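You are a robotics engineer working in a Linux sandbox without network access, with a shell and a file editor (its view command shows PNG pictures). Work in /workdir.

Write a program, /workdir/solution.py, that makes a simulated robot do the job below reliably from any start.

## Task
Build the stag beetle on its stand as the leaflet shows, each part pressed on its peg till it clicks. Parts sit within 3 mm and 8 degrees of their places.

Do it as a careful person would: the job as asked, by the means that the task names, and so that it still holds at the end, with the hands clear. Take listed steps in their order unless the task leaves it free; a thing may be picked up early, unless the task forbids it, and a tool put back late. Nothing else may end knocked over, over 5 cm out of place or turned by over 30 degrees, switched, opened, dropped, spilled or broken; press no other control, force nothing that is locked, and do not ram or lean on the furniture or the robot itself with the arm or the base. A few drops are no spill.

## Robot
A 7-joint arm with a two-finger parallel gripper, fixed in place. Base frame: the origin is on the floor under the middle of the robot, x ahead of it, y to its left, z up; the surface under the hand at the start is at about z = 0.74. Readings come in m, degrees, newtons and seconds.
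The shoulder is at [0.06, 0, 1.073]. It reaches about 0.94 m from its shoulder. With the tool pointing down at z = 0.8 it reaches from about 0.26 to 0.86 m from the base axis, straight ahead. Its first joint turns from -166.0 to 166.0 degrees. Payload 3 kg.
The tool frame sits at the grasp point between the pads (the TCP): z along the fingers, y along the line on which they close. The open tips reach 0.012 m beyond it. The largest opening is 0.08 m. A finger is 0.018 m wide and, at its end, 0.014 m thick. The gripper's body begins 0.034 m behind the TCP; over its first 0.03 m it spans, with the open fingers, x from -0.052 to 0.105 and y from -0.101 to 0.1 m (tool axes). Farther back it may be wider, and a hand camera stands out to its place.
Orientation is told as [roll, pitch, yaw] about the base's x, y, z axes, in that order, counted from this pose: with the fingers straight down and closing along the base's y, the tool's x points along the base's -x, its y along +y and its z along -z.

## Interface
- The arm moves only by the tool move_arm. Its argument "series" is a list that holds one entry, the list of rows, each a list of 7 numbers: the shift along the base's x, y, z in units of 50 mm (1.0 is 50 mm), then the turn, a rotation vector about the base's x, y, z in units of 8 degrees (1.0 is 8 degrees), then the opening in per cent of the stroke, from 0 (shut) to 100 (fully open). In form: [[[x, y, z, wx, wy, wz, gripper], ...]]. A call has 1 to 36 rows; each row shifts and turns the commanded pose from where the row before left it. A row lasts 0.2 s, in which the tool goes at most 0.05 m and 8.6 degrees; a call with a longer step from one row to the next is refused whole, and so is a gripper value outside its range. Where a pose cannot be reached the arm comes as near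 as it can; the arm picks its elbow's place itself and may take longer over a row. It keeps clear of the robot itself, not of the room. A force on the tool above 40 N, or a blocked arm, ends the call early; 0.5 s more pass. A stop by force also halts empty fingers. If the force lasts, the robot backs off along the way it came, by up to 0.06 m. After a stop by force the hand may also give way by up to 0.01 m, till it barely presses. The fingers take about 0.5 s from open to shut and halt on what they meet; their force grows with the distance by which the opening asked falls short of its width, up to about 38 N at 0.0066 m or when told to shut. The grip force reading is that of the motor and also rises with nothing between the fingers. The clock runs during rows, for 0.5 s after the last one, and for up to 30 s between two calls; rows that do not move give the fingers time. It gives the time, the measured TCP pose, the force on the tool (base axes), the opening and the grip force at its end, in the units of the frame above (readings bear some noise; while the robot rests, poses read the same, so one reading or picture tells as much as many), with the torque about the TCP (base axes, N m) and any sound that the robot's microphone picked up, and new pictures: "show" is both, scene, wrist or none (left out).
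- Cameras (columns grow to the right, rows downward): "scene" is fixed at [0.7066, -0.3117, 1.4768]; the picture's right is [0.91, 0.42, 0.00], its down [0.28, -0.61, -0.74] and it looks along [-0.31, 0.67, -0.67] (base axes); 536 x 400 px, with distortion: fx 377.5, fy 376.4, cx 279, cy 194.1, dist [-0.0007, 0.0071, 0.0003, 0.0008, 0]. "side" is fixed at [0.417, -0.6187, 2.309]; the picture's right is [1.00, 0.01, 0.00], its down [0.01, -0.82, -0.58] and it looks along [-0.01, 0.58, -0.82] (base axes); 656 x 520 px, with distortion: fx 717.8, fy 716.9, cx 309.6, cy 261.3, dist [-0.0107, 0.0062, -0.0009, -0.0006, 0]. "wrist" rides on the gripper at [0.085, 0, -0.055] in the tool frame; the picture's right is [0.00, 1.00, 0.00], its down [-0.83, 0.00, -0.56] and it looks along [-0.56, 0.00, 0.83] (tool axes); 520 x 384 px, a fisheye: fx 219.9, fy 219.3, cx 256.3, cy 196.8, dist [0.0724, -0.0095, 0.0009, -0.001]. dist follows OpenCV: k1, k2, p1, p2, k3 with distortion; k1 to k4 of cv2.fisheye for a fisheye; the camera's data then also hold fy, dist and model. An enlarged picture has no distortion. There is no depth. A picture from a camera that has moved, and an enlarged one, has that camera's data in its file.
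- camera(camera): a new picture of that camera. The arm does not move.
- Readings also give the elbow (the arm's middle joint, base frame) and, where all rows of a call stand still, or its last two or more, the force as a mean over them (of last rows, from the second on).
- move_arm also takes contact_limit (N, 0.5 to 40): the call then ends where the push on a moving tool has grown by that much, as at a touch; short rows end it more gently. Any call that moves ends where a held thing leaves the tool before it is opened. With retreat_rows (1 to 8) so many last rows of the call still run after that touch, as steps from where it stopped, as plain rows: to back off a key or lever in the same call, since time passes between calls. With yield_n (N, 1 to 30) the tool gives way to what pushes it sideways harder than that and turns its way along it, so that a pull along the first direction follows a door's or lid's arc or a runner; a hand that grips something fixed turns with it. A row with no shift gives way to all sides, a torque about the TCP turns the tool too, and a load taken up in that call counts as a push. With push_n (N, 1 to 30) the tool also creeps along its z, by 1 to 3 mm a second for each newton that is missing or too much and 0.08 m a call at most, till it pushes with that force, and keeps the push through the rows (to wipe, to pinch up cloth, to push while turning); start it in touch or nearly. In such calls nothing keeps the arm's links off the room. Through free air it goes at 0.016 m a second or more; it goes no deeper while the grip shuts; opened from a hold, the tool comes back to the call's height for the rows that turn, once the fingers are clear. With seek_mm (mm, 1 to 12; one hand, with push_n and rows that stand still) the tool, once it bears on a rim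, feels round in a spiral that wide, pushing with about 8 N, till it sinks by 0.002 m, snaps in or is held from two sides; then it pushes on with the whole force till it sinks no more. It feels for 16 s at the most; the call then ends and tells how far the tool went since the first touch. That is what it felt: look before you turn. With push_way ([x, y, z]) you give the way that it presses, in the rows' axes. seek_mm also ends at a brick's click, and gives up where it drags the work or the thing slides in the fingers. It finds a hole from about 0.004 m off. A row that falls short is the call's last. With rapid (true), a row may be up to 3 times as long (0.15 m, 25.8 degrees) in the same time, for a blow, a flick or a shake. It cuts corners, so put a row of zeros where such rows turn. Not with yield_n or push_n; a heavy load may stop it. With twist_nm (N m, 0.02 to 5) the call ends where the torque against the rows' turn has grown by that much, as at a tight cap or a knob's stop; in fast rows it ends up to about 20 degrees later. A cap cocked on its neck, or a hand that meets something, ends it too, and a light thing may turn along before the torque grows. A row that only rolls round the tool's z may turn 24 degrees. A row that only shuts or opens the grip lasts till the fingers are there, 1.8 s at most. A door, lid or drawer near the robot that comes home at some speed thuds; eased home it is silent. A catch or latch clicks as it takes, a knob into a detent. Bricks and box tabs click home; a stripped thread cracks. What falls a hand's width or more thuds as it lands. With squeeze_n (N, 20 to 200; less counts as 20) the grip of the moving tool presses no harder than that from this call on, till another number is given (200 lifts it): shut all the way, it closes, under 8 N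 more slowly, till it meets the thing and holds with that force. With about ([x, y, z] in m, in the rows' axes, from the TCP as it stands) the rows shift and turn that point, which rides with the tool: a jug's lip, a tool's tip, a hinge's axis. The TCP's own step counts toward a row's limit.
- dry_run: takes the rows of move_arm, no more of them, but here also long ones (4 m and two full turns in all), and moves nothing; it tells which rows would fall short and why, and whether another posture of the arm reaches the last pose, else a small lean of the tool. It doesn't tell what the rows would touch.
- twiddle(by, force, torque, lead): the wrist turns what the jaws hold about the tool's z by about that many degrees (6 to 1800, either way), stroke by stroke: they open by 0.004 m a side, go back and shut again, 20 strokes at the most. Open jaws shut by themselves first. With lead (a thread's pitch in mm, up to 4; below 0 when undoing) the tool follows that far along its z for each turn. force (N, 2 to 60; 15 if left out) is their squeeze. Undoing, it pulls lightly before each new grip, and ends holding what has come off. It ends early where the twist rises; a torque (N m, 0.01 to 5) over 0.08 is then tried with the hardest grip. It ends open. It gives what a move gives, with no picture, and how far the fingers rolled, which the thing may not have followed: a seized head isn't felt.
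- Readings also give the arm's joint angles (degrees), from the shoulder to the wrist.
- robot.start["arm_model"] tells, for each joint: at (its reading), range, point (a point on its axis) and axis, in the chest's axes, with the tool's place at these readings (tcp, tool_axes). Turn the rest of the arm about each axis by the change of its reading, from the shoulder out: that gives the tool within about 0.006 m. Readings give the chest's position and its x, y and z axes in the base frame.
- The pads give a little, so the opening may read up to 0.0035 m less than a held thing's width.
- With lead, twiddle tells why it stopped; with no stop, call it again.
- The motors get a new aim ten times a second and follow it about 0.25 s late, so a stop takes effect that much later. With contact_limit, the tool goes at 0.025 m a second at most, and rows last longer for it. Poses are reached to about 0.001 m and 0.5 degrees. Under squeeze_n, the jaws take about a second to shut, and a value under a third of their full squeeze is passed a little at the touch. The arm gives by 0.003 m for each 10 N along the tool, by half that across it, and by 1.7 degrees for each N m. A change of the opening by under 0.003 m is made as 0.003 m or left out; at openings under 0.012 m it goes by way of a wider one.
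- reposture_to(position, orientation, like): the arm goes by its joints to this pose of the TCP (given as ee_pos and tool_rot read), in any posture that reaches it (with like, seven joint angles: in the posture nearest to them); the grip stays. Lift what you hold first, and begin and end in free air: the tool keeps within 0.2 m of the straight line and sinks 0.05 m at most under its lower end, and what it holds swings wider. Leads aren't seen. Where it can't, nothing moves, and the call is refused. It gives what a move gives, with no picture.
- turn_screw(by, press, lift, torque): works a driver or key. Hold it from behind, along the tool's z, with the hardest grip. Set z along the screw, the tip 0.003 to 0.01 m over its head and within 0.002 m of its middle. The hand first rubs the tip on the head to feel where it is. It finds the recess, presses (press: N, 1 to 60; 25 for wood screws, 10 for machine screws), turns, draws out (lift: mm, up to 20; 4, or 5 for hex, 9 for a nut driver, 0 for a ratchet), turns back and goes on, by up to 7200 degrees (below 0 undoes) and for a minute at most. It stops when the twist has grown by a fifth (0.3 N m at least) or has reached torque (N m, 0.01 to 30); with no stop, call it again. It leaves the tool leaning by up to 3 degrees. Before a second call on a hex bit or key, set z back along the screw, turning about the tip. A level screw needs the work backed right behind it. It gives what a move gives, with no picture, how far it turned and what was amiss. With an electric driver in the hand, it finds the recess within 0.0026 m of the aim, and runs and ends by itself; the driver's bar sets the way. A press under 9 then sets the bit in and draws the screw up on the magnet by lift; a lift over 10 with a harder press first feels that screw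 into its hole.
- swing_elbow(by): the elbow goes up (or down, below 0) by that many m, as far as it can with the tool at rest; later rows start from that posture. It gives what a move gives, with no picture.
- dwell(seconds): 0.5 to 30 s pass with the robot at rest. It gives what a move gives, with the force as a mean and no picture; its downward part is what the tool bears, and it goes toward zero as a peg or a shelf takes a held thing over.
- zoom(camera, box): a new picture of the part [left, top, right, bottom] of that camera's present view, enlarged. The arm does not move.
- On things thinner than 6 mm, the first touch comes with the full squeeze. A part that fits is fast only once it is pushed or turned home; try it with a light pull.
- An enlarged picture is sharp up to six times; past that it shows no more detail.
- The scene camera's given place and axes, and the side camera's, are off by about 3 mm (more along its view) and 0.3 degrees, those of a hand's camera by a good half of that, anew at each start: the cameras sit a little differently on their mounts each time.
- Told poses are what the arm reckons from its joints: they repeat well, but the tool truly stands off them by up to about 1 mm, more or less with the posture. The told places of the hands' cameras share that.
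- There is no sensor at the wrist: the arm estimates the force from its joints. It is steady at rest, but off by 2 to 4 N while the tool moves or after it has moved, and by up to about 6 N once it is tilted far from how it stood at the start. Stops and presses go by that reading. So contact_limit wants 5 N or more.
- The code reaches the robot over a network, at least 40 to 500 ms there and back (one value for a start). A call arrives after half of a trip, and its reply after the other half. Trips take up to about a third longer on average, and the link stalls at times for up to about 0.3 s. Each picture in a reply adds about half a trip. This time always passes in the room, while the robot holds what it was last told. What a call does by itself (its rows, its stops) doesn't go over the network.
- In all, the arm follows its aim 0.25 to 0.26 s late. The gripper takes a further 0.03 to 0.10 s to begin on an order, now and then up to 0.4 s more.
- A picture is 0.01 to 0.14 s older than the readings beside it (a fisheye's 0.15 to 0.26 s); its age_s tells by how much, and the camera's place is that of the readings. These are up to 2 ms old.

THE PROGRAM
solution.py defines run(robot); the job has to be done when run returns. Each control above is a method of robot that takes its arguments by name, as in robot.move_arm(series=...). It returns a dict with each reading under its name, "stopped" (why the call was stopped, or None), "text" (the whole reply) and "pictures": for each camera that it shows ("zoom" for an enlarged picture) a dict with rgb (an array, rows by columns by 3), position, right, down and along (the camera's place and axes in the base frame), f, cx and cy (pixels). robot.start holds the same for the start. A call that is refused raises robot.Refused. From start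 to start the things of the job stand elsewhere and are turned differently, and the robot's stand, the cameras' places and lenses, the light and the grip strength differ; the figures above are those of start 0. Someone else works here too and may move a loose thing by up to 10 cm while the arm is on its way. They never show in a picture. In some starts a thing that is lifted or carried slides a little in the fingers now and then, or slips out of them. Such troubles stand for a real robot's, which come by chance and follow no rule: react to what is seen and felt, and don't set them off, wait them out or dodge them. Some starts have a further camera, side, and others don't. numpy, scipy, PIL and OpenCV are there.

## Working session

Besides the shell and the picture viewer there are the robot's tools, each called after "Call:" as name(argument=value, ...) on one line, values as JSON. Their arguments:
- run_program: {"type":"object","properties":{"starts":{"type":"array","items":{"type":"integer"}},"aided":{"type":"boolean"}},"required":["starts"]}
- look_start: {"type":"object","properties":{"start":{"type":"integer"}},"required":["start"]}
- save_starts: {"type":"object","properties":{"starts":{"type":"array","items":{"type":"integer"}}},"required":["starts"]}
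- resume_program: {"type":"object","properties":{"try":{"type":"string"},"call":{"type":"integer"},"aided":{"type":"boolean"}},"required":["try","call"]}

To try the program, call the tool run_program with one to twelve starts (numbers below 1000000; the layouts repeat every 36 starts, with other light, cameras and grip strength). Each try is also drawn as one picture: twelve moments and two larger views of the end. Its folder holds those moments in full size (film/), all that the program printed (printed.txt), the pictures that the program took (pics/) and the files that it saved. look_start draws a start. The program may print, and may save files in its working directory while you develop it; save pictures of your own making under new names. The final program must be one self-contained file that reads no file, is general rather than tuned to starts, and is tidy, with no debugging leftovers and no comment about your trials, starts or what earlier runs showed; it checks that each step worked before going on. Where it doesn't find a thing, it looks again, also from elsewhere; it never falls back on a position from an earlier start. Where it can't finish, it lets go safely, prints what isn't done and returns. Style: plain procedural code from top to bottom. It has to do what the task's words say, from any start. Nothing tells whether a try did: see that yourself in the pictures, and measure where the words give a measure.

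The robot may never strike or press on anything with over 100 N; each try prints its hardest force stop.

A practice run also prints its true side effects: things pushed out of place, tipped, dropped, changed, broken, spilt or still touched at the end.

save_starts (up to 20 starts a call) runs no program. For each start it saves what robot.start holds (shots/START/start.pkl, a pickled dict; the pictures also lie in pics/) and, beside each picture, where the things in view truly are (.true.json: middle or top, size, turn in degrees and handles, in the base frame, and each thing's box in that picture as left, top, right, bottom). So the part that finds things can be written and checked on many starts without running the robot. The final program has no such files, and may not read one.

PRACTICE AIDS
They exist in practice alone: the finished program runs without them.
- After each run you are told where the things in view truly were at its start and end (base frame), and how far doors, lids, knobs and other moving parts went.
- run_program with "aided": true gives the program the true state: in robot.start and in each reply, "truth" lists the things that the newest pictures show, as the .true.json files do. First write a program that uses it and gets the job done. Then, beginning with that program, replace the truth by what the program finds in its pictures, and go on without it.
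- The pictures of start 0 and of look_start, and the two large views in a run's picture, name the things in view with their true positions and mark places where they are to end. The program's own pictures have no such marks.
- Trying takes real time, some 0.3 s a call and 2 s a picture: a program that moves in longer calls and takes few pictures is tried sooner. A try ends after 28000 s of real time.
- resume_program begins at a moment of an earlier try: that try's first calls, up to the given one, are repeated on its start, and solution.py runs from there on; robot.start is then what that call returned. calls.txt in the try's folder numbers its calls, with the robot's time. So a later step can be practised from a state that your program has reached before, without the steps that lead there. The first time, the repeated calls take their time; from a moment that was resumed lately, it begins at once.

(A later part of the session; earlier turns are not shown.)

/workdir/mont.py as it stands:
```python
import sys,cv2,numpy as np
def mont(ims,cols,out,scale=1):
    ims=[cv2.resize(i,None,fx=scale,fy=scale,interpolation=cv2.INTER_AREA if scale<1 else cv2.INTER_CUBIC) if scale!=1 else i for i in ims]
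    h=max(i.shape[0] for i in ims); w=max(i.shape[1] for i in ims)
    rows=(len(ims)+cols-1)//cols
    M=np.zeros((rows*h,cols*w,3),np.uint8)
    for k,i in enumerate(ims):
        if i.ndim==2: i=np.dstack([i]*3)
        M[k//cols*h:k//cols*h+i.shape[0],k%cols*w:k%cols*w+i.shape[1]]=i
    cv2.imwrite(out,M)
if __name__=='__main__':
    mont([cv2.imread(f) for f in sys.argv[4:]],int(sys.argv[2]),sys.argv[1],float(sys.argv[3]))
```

```bash
cd /workdir; cat src/g_plan.py dv.py dev_log.py t12.py ex6.py
```

```text
# ---------------------------------------------------------------- choosing grips and places

# In a part's frame: the pads' middle (x, y), the fingertips' height, the pads' heading and the width between them.
FITTING_GRIPS = {
    "hind leg": [(18.5, -10.9, 1.2, -30.5, 12)], "middle leg": [(21, -1.2, 1.2, -3.8, 12)],
    "front leg": [(19.5, 5.3, 1.2, 15.5, 12)], "jaw": [(9.8, 19.4, 1.2, 58, 12)],
    "feeler": [(17.3, 6.9, 1.2, 21.8, 4.6)], "wing": [(20, 2.2, 3, 5.2, 6.5)], "wing case": [(-0.5, 0, 2.5, 0, 14)],
    "thorax": [(0, -3, 12.5, 90, 55.4), (0, 12, 19.5, 90, 38.6)], "abdomen": [(0, 3, 5, 90, 47.5)],
    "head": [(0, 9, 13.8, 0, 35)], "neck shield": [(0, -3, 14, 90, 61)], "name plate": [(0, 0, 3, 90, 63.6)]}
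# Grips that only serve to lay a part somewhere else.
SPARE_GRIPS = {
    "hind leg": [(-3.5, 0, 1.2, 0, 14), (42, -44, 1.2, -79, 7)],
    "middle leg": [(-1, 0, 1.2, 0, 14), (54, -18.5, 1.2, -53, 7)],
    "front leg": [(-2, 0, 1.2, 0, 14), (45, 28.5, 1.2, 65, 7)],
    "jaw": [(0, -2.5, 1.2, 90, 14), (11, 44, 1.2, 90, 23)],
    "feeler": [(-2, 0, 1.2, 0, 14), (26.8, 29, 1.2, 82, 10)],
    "wing": [(-3, 0, 2.8, 0, 14), (52, 3.7, 2.8, -4, 6)],
    "wing case": [(58, 8, 2, 8, 39.5), (58, 8, 2, 28, 43), (58, 8, 2, -12, 43), (80, 10, 2, 6, 36)],
    "thorax": [(0, 0, 8, 0, 47.5), (0, 0, 8, 90, 55.4)],
    "abdomen": [(0, -4.5, 4, 0, 60), (0, 0, 4, 60, 53), (0, 0, 4, 120, 53), (0, -3, 4, 30, 60), (0, -3, 4, 150, 60)],
    "head": [(0, 9, 8, 0, 35), (0, 9, 8, 20, 41), (0, 9, 8, -20, 41), (0, 6, 8, 90, 77.2)],
    "neck shield": [(0, -3, 8, 0, 31), (0, -3, 8, 20, 37), (0, -3, 8, -20, 37), (0, -3, 8, 90, 61)],
    "name plate": [(0, 0, 2, 0, 17.7)]}
STAND_GRIPS = {"stand": [(0, -95, 19.2, 90, 16)]}


def grips_of(name, table):
    """The tool's poses in the part's frame for the table's grips, either way round and leaning."""
    grips, left = [], name.startswith("left")
    for rank, (x, y, tips, heading, width) in enumerate(table[name.replace("left ", "").replace("right ", "")]):
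        x, heading = (-x, 180 - heading) if left else (x, heading)
        opening = np.clip(width + 9, 13, 80)
        for flip in (0, 180):
            for lean in range(-16, 41, 8):
                tip = pose(x, y, tips + 9 * abs(np.sin(np.radians(lean))), heading + flip) @ pose(x=-0.15 * lean)
                T = tip @ hand_pose(0, 0, 0, 0, lean) @ pose(z=-12)
                own = apply(inverse(T), SURFACES[name][::1 + 3 * (name == "stand")])
                if min(box_gap(own, box) for box in HAND + finger_boxes(width + 2, opening)) > 0:
                    grips.append({"pose": T, "width": width, "opening": opening, "key": (name, x, y, heading + flip),
                                  "cost": 3 * rank + 0.5 * abs(lean) + flip / 45})
    return grips


def strain(job, T, narrowest, widest, points):
    """How tight it is for the arm to come straight down to a pose: 0 with room to spare, infinite with none."""
    _, span, last_joint = posture(T)
    spare = min((709 - span) / 3, (155 - abs(last_joint + 45)) / 4)
    for dz in (0, 15, 35, 55):
        U = raised(T, dz)
        if not reachable(U):
            return np.inf
        spare = min(spare, 2 * boxes_gap(job, U, finger_boxes(narrowest, widest), points) - 1.5)
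        spare = min(spare, hand_gap(job, U, points) - 4) if spare > 0 else spare
        if spare <= 0:
            return np.inf
    return 3 * max(0, 8 - spare)


def placing_grips(job, name, stand, points):
    """The grips with which the part can be set on its peg, each with the cost of doing so."""
    seat = stand @ SEATS[name]
    points = near(points, seat[:3, 3], 380)
    grips = [{**g, "cost": g["cost"] + strain(job, seat @ g["pose"], g["width"], g["width"] + 5, points)}
             for g in grips_of(name, FITTING_GRIPS)]
    return [g for g in grips if np.isfinite(g["cost"])]


def best_grip(job, name, T, grips, points):
    """The cheapest of the grips by which the part can be lifted from this pose, or None."""
    points, body = near(points, T[:3, 3], 450), apply(T, SURFACES[name][::5])
    above = near(points[points[:, 2] > T[2, 3] + 28], body.mean(0), 90)
    if name != "stand" and len(above) and KDTree(above[:, :2]).query(body[:, :2])[0].min() < 2:
        return None
    best, least = None, np.inf
    for grip in sorted(grips, key=lambda g: g["cost"]):
        if grip["cost"] < least:
            cost = grip["cost"] + job["failed"].count(grip["key"]) * 25
            cost += strain(job, T @ grip["pose"], grip["width"], grip["opening"], points)
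            if cost < least:
                best, least = grip, cost
    return best


def all_grips(name):
    return grips_of(name, SPARE_GRIPS) + grips_of(name, FITTING_GRIPS)


def free_spot(job, name, T, grip, next_grips):
    """A pose on the mat to which the grip can take the part from T, and where one of the next grips works."""
    mat, middle, points = job["mat"], middle_of(name) * (1, 1, 0), obstacles(job, [name])
    beetle = np.vstack([apply(job["poses"]["stand"] @ SEATS[part], SURFACES[part][::6]) for part in ORDER])
    taken = apply(inverse(mat), np.vstack([points, beetle]))
    ground = np.zeros((500, 1100), np.uint8)
    ground[95:405, 125:975] = 1
    ground[(taken[:, 1] + 250).astype(int).clip(0, 499), (taken[:, 0] + 550).astype(int).clip(0, 1099)] = 0
    room = cv2.distanceTransform(ground, cv2.DIST_L2, 3)
    places = plane_grid(np.arange(-400, 401, 20), np.arange(-130, 131, 20)).reshape(-1, 3)
    far = np.linalg.norm(apply(mat, places) - SHOULDER, axis=1)
    way = np.linalg.norm(apply(mat, places) - apply(T, middle), axis=1)
    spots = []
    for turn in range(-180, 180, 20):
        U = pose(yaw=yaw_of(T) - yaw_of(mat) + turn) @ pose(*-middle)
        x, y, _ = np.moveaxis((places[:, None] + apply(U, SURFACES[name][::12]) + (550, 250, 0)).astype(int), -1, 0)
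        gap = room[y, x].min(1)
        cost = way / 15 + abs(turn) / 15 + np.maximum(30 - gap, 0) + np.maximum(far - 720, 0) / 4
        spots += [(c, mat @ pose(*place) @ U) for c, place in zip(cost[gap > 8], places[gap > 8])]
    spots = [U for _, U in sorted(spots, key=lambda spot: spot[0]) if reachable(U @ grip["pose"])
             and any(reachable(U @ g["pose"]) for g in next_grips[:4])]
    for U in spots[:60] + spots[60::12]:
        if (strain(job, U @ grip["pose"], grip["width"], grip["opening"], points) < 15
                and best_grip(job, name, U, next_grips[:4], points)):
            return U
    return None
import glob,pickle,time,sys,os
for f in sorted(glob.glob('/workdir/src/[a-z]_*.py')): exec(compile(open(f).read(),f,'exec'))
from mont import mont
import tru
ORIGIN={'right front leg':(-33.6,-32),'right middle leg':(-45.3,24),'right hind leg':(-30.4,48.4),'right feeler':(-12.5,-14.7),'right jaw':(-7.3,-32.5),'right wing':(-56,18),'right wing case':(-49.5,-9.5),'abdomen':(0,5.1),'head':(0,-8.7),'neck shield':(0,1.3)}
for k,v in list(ORIGIN.items()):
    if k.startswith('right'): ORIGIN['left'+k[5:]]=(-v[0],v[1])
def true_poses(T):
    out={}
    for t in (T.values() if isinstance(T,dict) else T):
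        n=t['name'].replace('beetle ','')
        if n in SHAPES: out[n]=pose(t['centre'][0]*1e3,t['centre'][1]*1e3,t['foot_top_z'][0]*1e3,t['yaw'])@pose(*ORIGIN.get(n,(0,0)))
    return out
def soften(v):
    v['soft']=np.sqrt(cv2.GaussianBlur(v['rgb'].astype(np.float32),(0,0),0.8)+25); return v
def surveys():
    for f in sorted(glob.glob('runs/01[34]_start*/log.pkl')):
        s=int(f.split('start')[1].split('/')[0]); mat,L=pickle.load(open(f,'rb'))
        yield s,mat,[soften(v) for t,v in L if t=='survey'],[soften(v) for t,v in L if t=='stand']
def draw(v,scene,others=None,im=None,col=(255,255,0)):
    im=np.ascontiguousarray(v['rgb'][:,:,::-1]).copy() if im is None else im
    for n,T in scene:
        P,N,_=outline(v,n,T,[o for o in (scene if others is None else others) if o[1] is not T]+v.get('fingers',[]))
        for p in project(v,apply(T,P)): cv2.circle(im,(int(p[0]*16),int(p[1]*16)),10,col,-1,cv2.LINE_AA,4)
    return im
def get_cast(mat,V):
    g=apply(mat,plane_grid(np.arange(-410,411,5),np.arange(-140,141,5)))
    w=np.median(np.vstack([(lambda r,s:(r/r.mean(-1,keepdims=True))[s&(r.max(-1)<250)])(*top_view(v,g)) for v in V]),0)
    return w/w.mean()
def crop(v,n,T,size=220,others=[],text=''):
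    px=project(v,apply(T,SURFACES[n])); c=(px.max(0)+px.min(0))/2; h=max(np.ptp(px,axis=0))/2*1.25; k=size/2/h
    M=np.array([[k,0,size/2-k*c[0]],[0,k,size/2-k*c[1]]]); im=cv2.warpAffine(np.ascontiguousarray(v['rgb'][:,:,::-1]),M,(size,size),flags=cv2.INTER_CUBIC)
    P,N,_=outline(v,n,T,list(others)+v.get('fingers',[]))
    for p in project(v,apply(T,P))*k+M[:,2]: cv2.circle(im,(int(p[0]*16),int(p[1]*16)),12,(255,255,0),-1,cv2.LINE_AA,4)
    cv2.putText(im,text,(2,12),0,.42,(0,0,255)); return im
def calib(views,S):
    def setup(x): return [({**v,'pose':v['pose']@twist(x[:3],x[3:6])},'stand',S@pose(*x[6:]),v['fingers']) for v in views]
    x=align(setup,(2,2,2,.2,.2,.2,4,4,1,2),(14,10,7,5,3,2,2)); return x,[edge_share(*it)[0] for it in setup(x)]
def oldsets(name):
    out=[]
    for f in ('cal7.pkl','cal7b.pkl','cal16.pkl'):
        L,T,x=pickle.load(open(f,'rb')); P=true_poses(T)
        if name not in P: continue
        V=[]
        for l in L:
            if l[0].replace('beetle ','')==name:
                v=view_of(l[1]['pictures']['zoom']); v['pose']=v['pose']@twist(x[:3],x[3:6]); v['fingers']=[]
                if in_picture(v,project(v,apply(P[name],middle_of(name))),60): V.append(v)
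        if V: out.append((V,raised(P[name],x[9]-740)))
    return out
def jobs(pat='runs/016_start*/log.pkl'):
    for f in sorted(glob.glob(pat)):
        job,(V,E)=pickle.load(open(f,'rb'))
        for v in V+[v for e in E for v in e]: soften(v)
        yield int(f.split('start')[1].split('/')[0]),job,V,E
def plan_view(job,extra=(),text=''):
    C=apply(inverse(job['mat']),np.vstack([job['room'],things_as_points(job),*extra])); C=C[np.argsort(C[:,2])]
    im=np.zeros((480,1400,3),np.uint8); col=cv2.applyColorMap((np.clip(C[:,2]/150+.08,0,1)*255).astype(np.uint8)[:,None],cv2.COLORMAP_TURBO)[:,0]
    u=(C[:,0]+700).astype(int); w=(280-C[:,1]).astype(int); m=(u>=0)&(u<1399)&(w>=0)&(w<479)
    for du in (0,1):
        for dv in (0,1): im[w[m]+dv,u[m]+du]=col[m]
    cv2.putText(im,text,(2,14),0,.5,(255,255,255)); return im
shape_stand([])


import pickle, time as _time, sys as _sys
_LOG = open("trace.txt", "w"); _VIEWS = []; _JOB = {}
def dlog(*a):
    print(*a, file=_LOG, flush=True)
class Spy:
    def __init__(self, robot):
        self._r = robot; self.start = robot.start; self.Refused = robot.Refused; self.n = 0; self.truth = {}
    def __getattr__(self, name):
        def call(**kw):
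            r = getattr(self._r, name)(**kw); self.n += 1
            f = _sys._getframe(1); chain = []
            while f and len(chain) < 4 and f.f_code.co_name != "run":
                if f.f_code.co_name not in ("move", "wrapped", "<listcomp>"): chain.append(f.f_code.co_name)
                f = f.f_back
            s = f"#{self.n} {name} {'<'.join(chain[:3])}"
            if "series" in kw: s += f" rows{len(kw['series'][0])} " + " ".join(f"{k}={v}" for k, v in kw.items() if k != "series")
            if "ee_pos" in r and name != "zoom":
                s += f" t{r['t']:.0f} p{np.round(np.array(r['ee_pos']) * 1e3, 1).tolist()} F{np.round(r.get('mean force', r['wrist_force']), 1).tolist()} w{r['grip_width'] * 1e3:.1f} q{[int(q) for q in r['joint angles']]}"
            if r.get("heard"): s += f" HEARD {r['heard']}"
            if r["stopped"]: s += f" STOP {str(r['stopped'])[:110]}"
            if "out of reach" in r["text"]: s += " OUTOFREACH"
            for t in r.get("truth", []):
                now = (*np.round(np.array(t["centre"]) * 1e3).astype(int).tolist(), int(t["yaw"]), t["tilt"]); old = self.truth.get(t["name"], now)
                if np.abs(np.subtract(now, old)).max() > 1: s += f" [{t['name']} {now}]"
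                if np.abs(np.subtract(now, old)).max() > 1 or t["name"] not in self.truth: self.truth[t["name"]] = now
            dlog(s)
            return r
        return call
_run = run
def run(robot):
    _run(Spy(robot))
exec(open('dv.py').read())
def worlds():
    done=set()
    for s,job,V,E in jobs():
        P=true_poses(tru.truth(s))
        for n in P: job['poses'].setdefault(n,P[n])
        done.add(s); yield s,job
        last=job
    nb=apply(inverse(last['mat']),last['room']); nb=nb[(nb[:,1]<150)|(abs(nb[:,0])>400)]
    if not os.path.exists('sv2.pkl'):
        out={}
        for s,(mat,V,S) in pickle.load(open('sv.pkl','rb')).items():
            for v in V: soften(v)
            job={'mat':mat,'wall':250,'poses':{'stand':S}}; find_wall(job,V); job['poses'].update(recognise(V,job['mat'],ORDER,job['poses']))
            job['room']=np.vstack([find_leaflets(V,job['mat']),apply(job['mat'],nb)]); out[s]=job
        pickle.dump(out,open('sv2.pkl','wb'))
    for s,job in pickle.load(open('sv2.pkl','rb')).items():
        if s not in done: done.add(s); yield s,job
    M=pickle.load(open('mats.pkl','rb')); xs=np.arange(-210,211,4)
    for s in range(36):
        if s not in done: yield s,{'mat':M[s],'wall':266,'poses':true_poses(tru.truth(s)),'room':apply(M[s],np.vstack([nb,leaflet(xs,0*xs+176)]))}
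short=lambda n:''.join(w[:2] for w in n.split())
if __name__=='__main__':
  for s,job in worlds():
    if len(sys.argv)>1 and str(s) not in sys.argv[1:]: continue
    t=time.time(); job['failed']=[]; shape_stand([]); fitted=[]; line=[]; home=job['poses']['stand']; mat=job['mat']
    if len(job['poses']) not in (16,20): line.append('missing '+str([n for n in ORDER if n not in job['poses']]))
    for back in range(0,90,10):
        S=pose(*-back*mat[:3,1])@home
        if all(min([g['cost'] for g in placing_grips(job,n,S,job['room'])]+[99])<20 for n in ORDER[4:10]+['head']): break
    for n in ORDER:
        if n=='left front leg': job['poses']['stand']=S
        pts=obstacles(job,[n]); G=sorted(placing_grips(job,n,job['poses']['stand'],pts),key=lambda g:g['cost'])
        if not G: line.append(short(n)+' NOPLACE')
        elif n in job['poses']:
            T=job['poses'][n]; g=best_grip(job,n,T,G,pts)
            if not g:
                g=best_grip(job,n,T,all_grips(n),pts)
                if not g: line.append(f"{short(n)} NOPICK {apply(inverse(mat)@T,middle_of(n))[:2].round()} {yaw_of(inverse(mat)@T):.0f} d{np.linalg.norm((apply(T,middle_of(n))-SHOULDER)[:2]):.0f}")
                else: line.append(short(n)+(' st' if free_spot(job,n,T,g,G) is not None else ' NOSPOT'))
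            elif g['cost']>25: line.append(f"{short(n)} c{g['cost']:.0f}")
        job['poses'].pop(n,0); fitted.append(n); shape_stand(fitted)
    print(s,'back',back,f'{time.time()-t:.0f}s',' | '.join(line),flush=True)
import pickle
def tr(reply,n):
    for t in reply['truth']:
        if t['name'].replace('beetle ','')==n: return np.array(t['centre'])*1e3,t['yaw'],t['tilt']
def run(robot):
    job,_=pickle.load(open('/workdir/runs/016_start24/log.pkl','rb')); job['robot']=robot; shape_stand([]); note(job,robot.start); job['aim']=job['tool']
    mat=job['mat']; my=yaw_of(mat)
    for n,p,lean,way,depth in (('left wing',(-70,-16,1.8),0,(0,-25,0),2.5),('left wing',(-70,-16,1.8),-12,(-25,0,0),1.5),('left wing case',(-58,8,16),38,(0,-70,0),2.5),('left middle leg',(-23,-1.4,12),0,(0,30,0),2),('left hind leg',(0,0,11),0,(-30,0,0),2),('left jaw',(-16,32,11.7),0,(-25,0,0),2),('left front leg',(0,0,11),16,(0,-25,0),2),('left feeler',(0,0,11),-12,(0,-40,0),2),('head',(0,9,24),0,(0,30,0),1.5)):
        T=job['poses'][n]; P=apply(T,p); pts=obstacles(job,[n]); best=None
        for yaw in range(0,360,10):
            H=hand_pose(0,0,0,yaw,lean); H=pose(*P-apply(H,(-9*np.sign(lean),0,12)))@H
            if reachable(H) and reachable(raised(H,45)):
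                g=min(hand_gap(job,H,pts),15)-abs(wrap(yaw-my-90))/100
                if not best or g>best[0]: best=(g,H,yaw)
        if not best or best[0]<1 or not travel(job,raised(best[1],45),0): print(n,'skip',best and best[0]); continue
        H=best[1]
        move(job,[raised(H,6)],rest=2); f0=job['force']; a=tr(robot.camera(camera='wrist'),n)
        move(job,[raised(H,-depth)],step=2,rest=2); print(n,round(wrap(best[2]-my)),' press',(job['force']-f0).round(1),round(job['tool'][2,3]-H[2,3],1),end='')
        d=mat[:3,:3]@way
        move(job,[pose(*d)@job['aim']],step=8,rest=2); print(' end',(job['force']-f0).round(1),(job['tool']-H)[:3,3].round(1),end='')
        move(job,[raised(job['aim'],45)],rest=2); b=tr(robot.camera(camera='wrist'),n)
        print(' moved',a and b and (b[0]-a[0],b[1]-a[1],b[2]))
        if b and a: job['poses'][n]=pose(*b[0]-a[0])@T
```

View /workdir/start0/pics/000_scene.png

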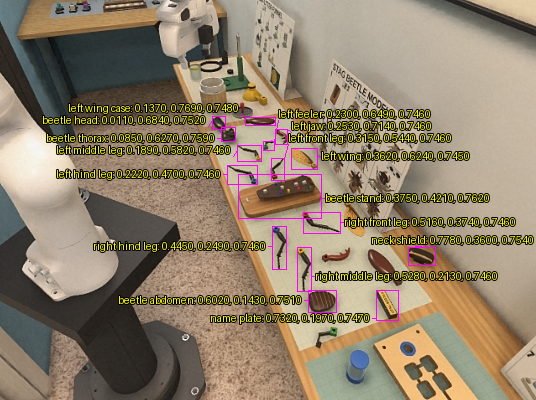

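```bash
cd /workdir; ls runs | tail -40; ls v | tail -30; cat mont.py tru.py; cat ex5.py | head -80
```

```text
002_start1
004_start7
005_start7
006_start7
007_start7
008_start16
009_start7
010_start7
011_start7
012_start7
013_start24
013_start35
014_start0
014_start1
014_start13
014_start23
014_start25
014_start27
014_start31
014_start34
015_start28
015_start33
016_start14
016_start16
016_start19
016_start24
016_start32
016_start35
017_start24
018_start24
019_start24
1.png
2.png
3.png
4.png
a.png
b.png
c.png
d.png
e.png
feel.png
front.png
hind.png
m0.png
m1.png
m2.png
middle.png
import sys,cv2,numpy as np
def mont(ims,cols,out,scale=1):
    ims=[cv2.resize(i,None,fx=scale,fy=scale,interpolation=cv2.INTER_AREA if scale<1 else cv2.INTER_CUBIC) if scale!=1 else i for i in ims]
    h=max(i.shape[0] for i in ims); w=max(i.shape[1] for i in ims)
    rows=(len(ims)+cols-1)//cols
    M=np.zeros((rows*h,cols*w,3),np.uint8)
    for k,i in enumerate(ims):
        if i.ndim==2: i=np.dstack([i]*3)
        M[k//cols*h:k//cols*h+i.shape[0],k%cols*w:k%cols*w+i.shape[1]]=i
    cv2.imwrite(out,M)
if __name__=='__main__':
    mont([cv2.imread(f) for f in sys.argv[4:]],int(sys.argv[2]),sys.argv[1],float(sys.argv[3]))
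import json,glob,pickle
def truth(s):
    T={}
    for f in glob.glob(f'shots/{s}/pics/*.true.json'):
        for t in json.load(open(f))['things']: T[t['name']]=t
    return T
def start(s): return pickle.load(open(f'shots/{s}/start.pkl','rb'))
import pickle
def run(robot):
    job=begin(robot); keep={}
    global overview
    ov=overview
    def overview(job):
        keep['v']=ov(job); return keep['v']
    ok=survey(job)
    print(ok,len(job["poses"]),len(job["room"]),[len(e) for e in keep['v'][1]])
    if robot.start['ee_pos'][0]>-9:
        r=robot.dry_run(series=[[[0,0,-1,0,0,0,100],[20,0,0,0,0,0,100],[-20,0,0,0,0,20,100],[0,0,0,0,0,20,100]]]); open('dry.txt','w').write(repr(r))
    for v in keep['v'][0]+[v for e in keep['v'][1] for v in e]: v.pop('soft',0)
    job.pop('robot'); pickle.dump((job,keep['v']),open("log.pkl","wb"))
```

```bash
cd /workdir; ls runs/016_start24 runs/016_start24/pics | head -40; df -h . | tail -1; du -sh runs; free -g; python3 -c "
import cv2,glob
for f in sorted(glob.glob('runs/016_start24/pics/*zoom.png'))[:16]: print(f,cv2.imread(f).shape)"; cat runs/016_start24/calls.txt | head -12; ls runs/019_start24; tail -5 runs/019_start24/trace.txt
```

```text
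runs/016_start24:
calls.txt
dry.txt
film
film.png
log.pkl
pics
printed.txt
solution.py

runs/016_start24/pics:
000_scene.json
000_scene.png
000_side.json
000_side.png
000_wrist.json
000_wrist.png
003_zoom.json
003_zoom.png
005_zoom.json
005_zoom.png
007_zoom.json
007_zoom.png
009_zoom.json
009_zoom.png
012_zoom.json
012_zoom.png
014_zoom.json
014_zoom.png
016_zoom.json
016_zoom.png
019_zoom.json
019_zoom.png
021_zoom.json
021_zoom.png
023_zoom.json
023_zoom.png
026_zoom.json
026_zoom.png
029_zoom.json
/dev/vda        252G  2.5G   79G   4% /
748M	runs
               total        used        free      shared  buff/cache   available
Mem:               3           0           3           0           0           3
Swap:              0           0           0
runs/016_start24/pics/003_zoom.png (520, 520, 3)
runs/016_start24/pics/005_zoom.png (520, 520, 3)
runs/016_start24/pics/007_zoom.png (520, 520, 3)
runs/016_start24/pics/009_zoom.png (520, 520, 3)
runs/016_start24/pics/012_zoom.png (520, 520, 3)
runs/016_start24/pics/014_zoom.png (520, 520, 3)
runs/016_start24/pics/016_zoom.png (520, 520, 3)
runs/016_start24/pics/019_zoom.png (520, 520, 3)
runs/016_start24/pics/021_zoom.png (520, 520, 3)
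runs/016_start24/pics/023_zoom.png (520, 520, 3)
runs/016_start24/pics/026_zoom.png (520, 520, 3)
runs/016_start24/pics/029_zoom.png (520, 520, 3)
runs/016_start24/pics/032_zoom.png (520, 520, 3)
runs/016_start24/pics/034_zoom.png (520, 520, 3)
runs/016_start24/pics/037_zoom.png (520, 520, 3)
1 6.0 s move_arm
2 6.0 s zoom
3 7.4 s move_arm
4 7.5 s zoom
5 8.8 s move_arm
6 8.9 s zoom
7 10.5 s move_arm
8 10.6 s zoom
9 12.4 s move_arm
10 12.4 s zoom
11 14.5 s move_arm
12 14.5 s zoom
calls.txt
film
film.png
pics
printed.txt
solution.py
trace.txt
#60 camera 
#61 move_arm  rows6  t127 p[161.3, 629.4, 776.8] F[1.6, -0.9, 3.4] w0.0 q[81, 40, 0, 105, 0, 33, 40]
#62 move_arm  rows6  t129 p[183.6, 650.9, 776.7] F[-1.3, -1.9, 4.2] w0.0 q[80, 44, 0, 99, 0, 36, 38] [beetle head (184, 650, 752, 128, 0)]
#63 move_arm  rows4  t130 p[182.6, 650.3, 820.4] F[-0.1, 0.0, 0.7] w0.0 q[80, 38, 0, 100, 0, 40, 38]
#64 camera 
```

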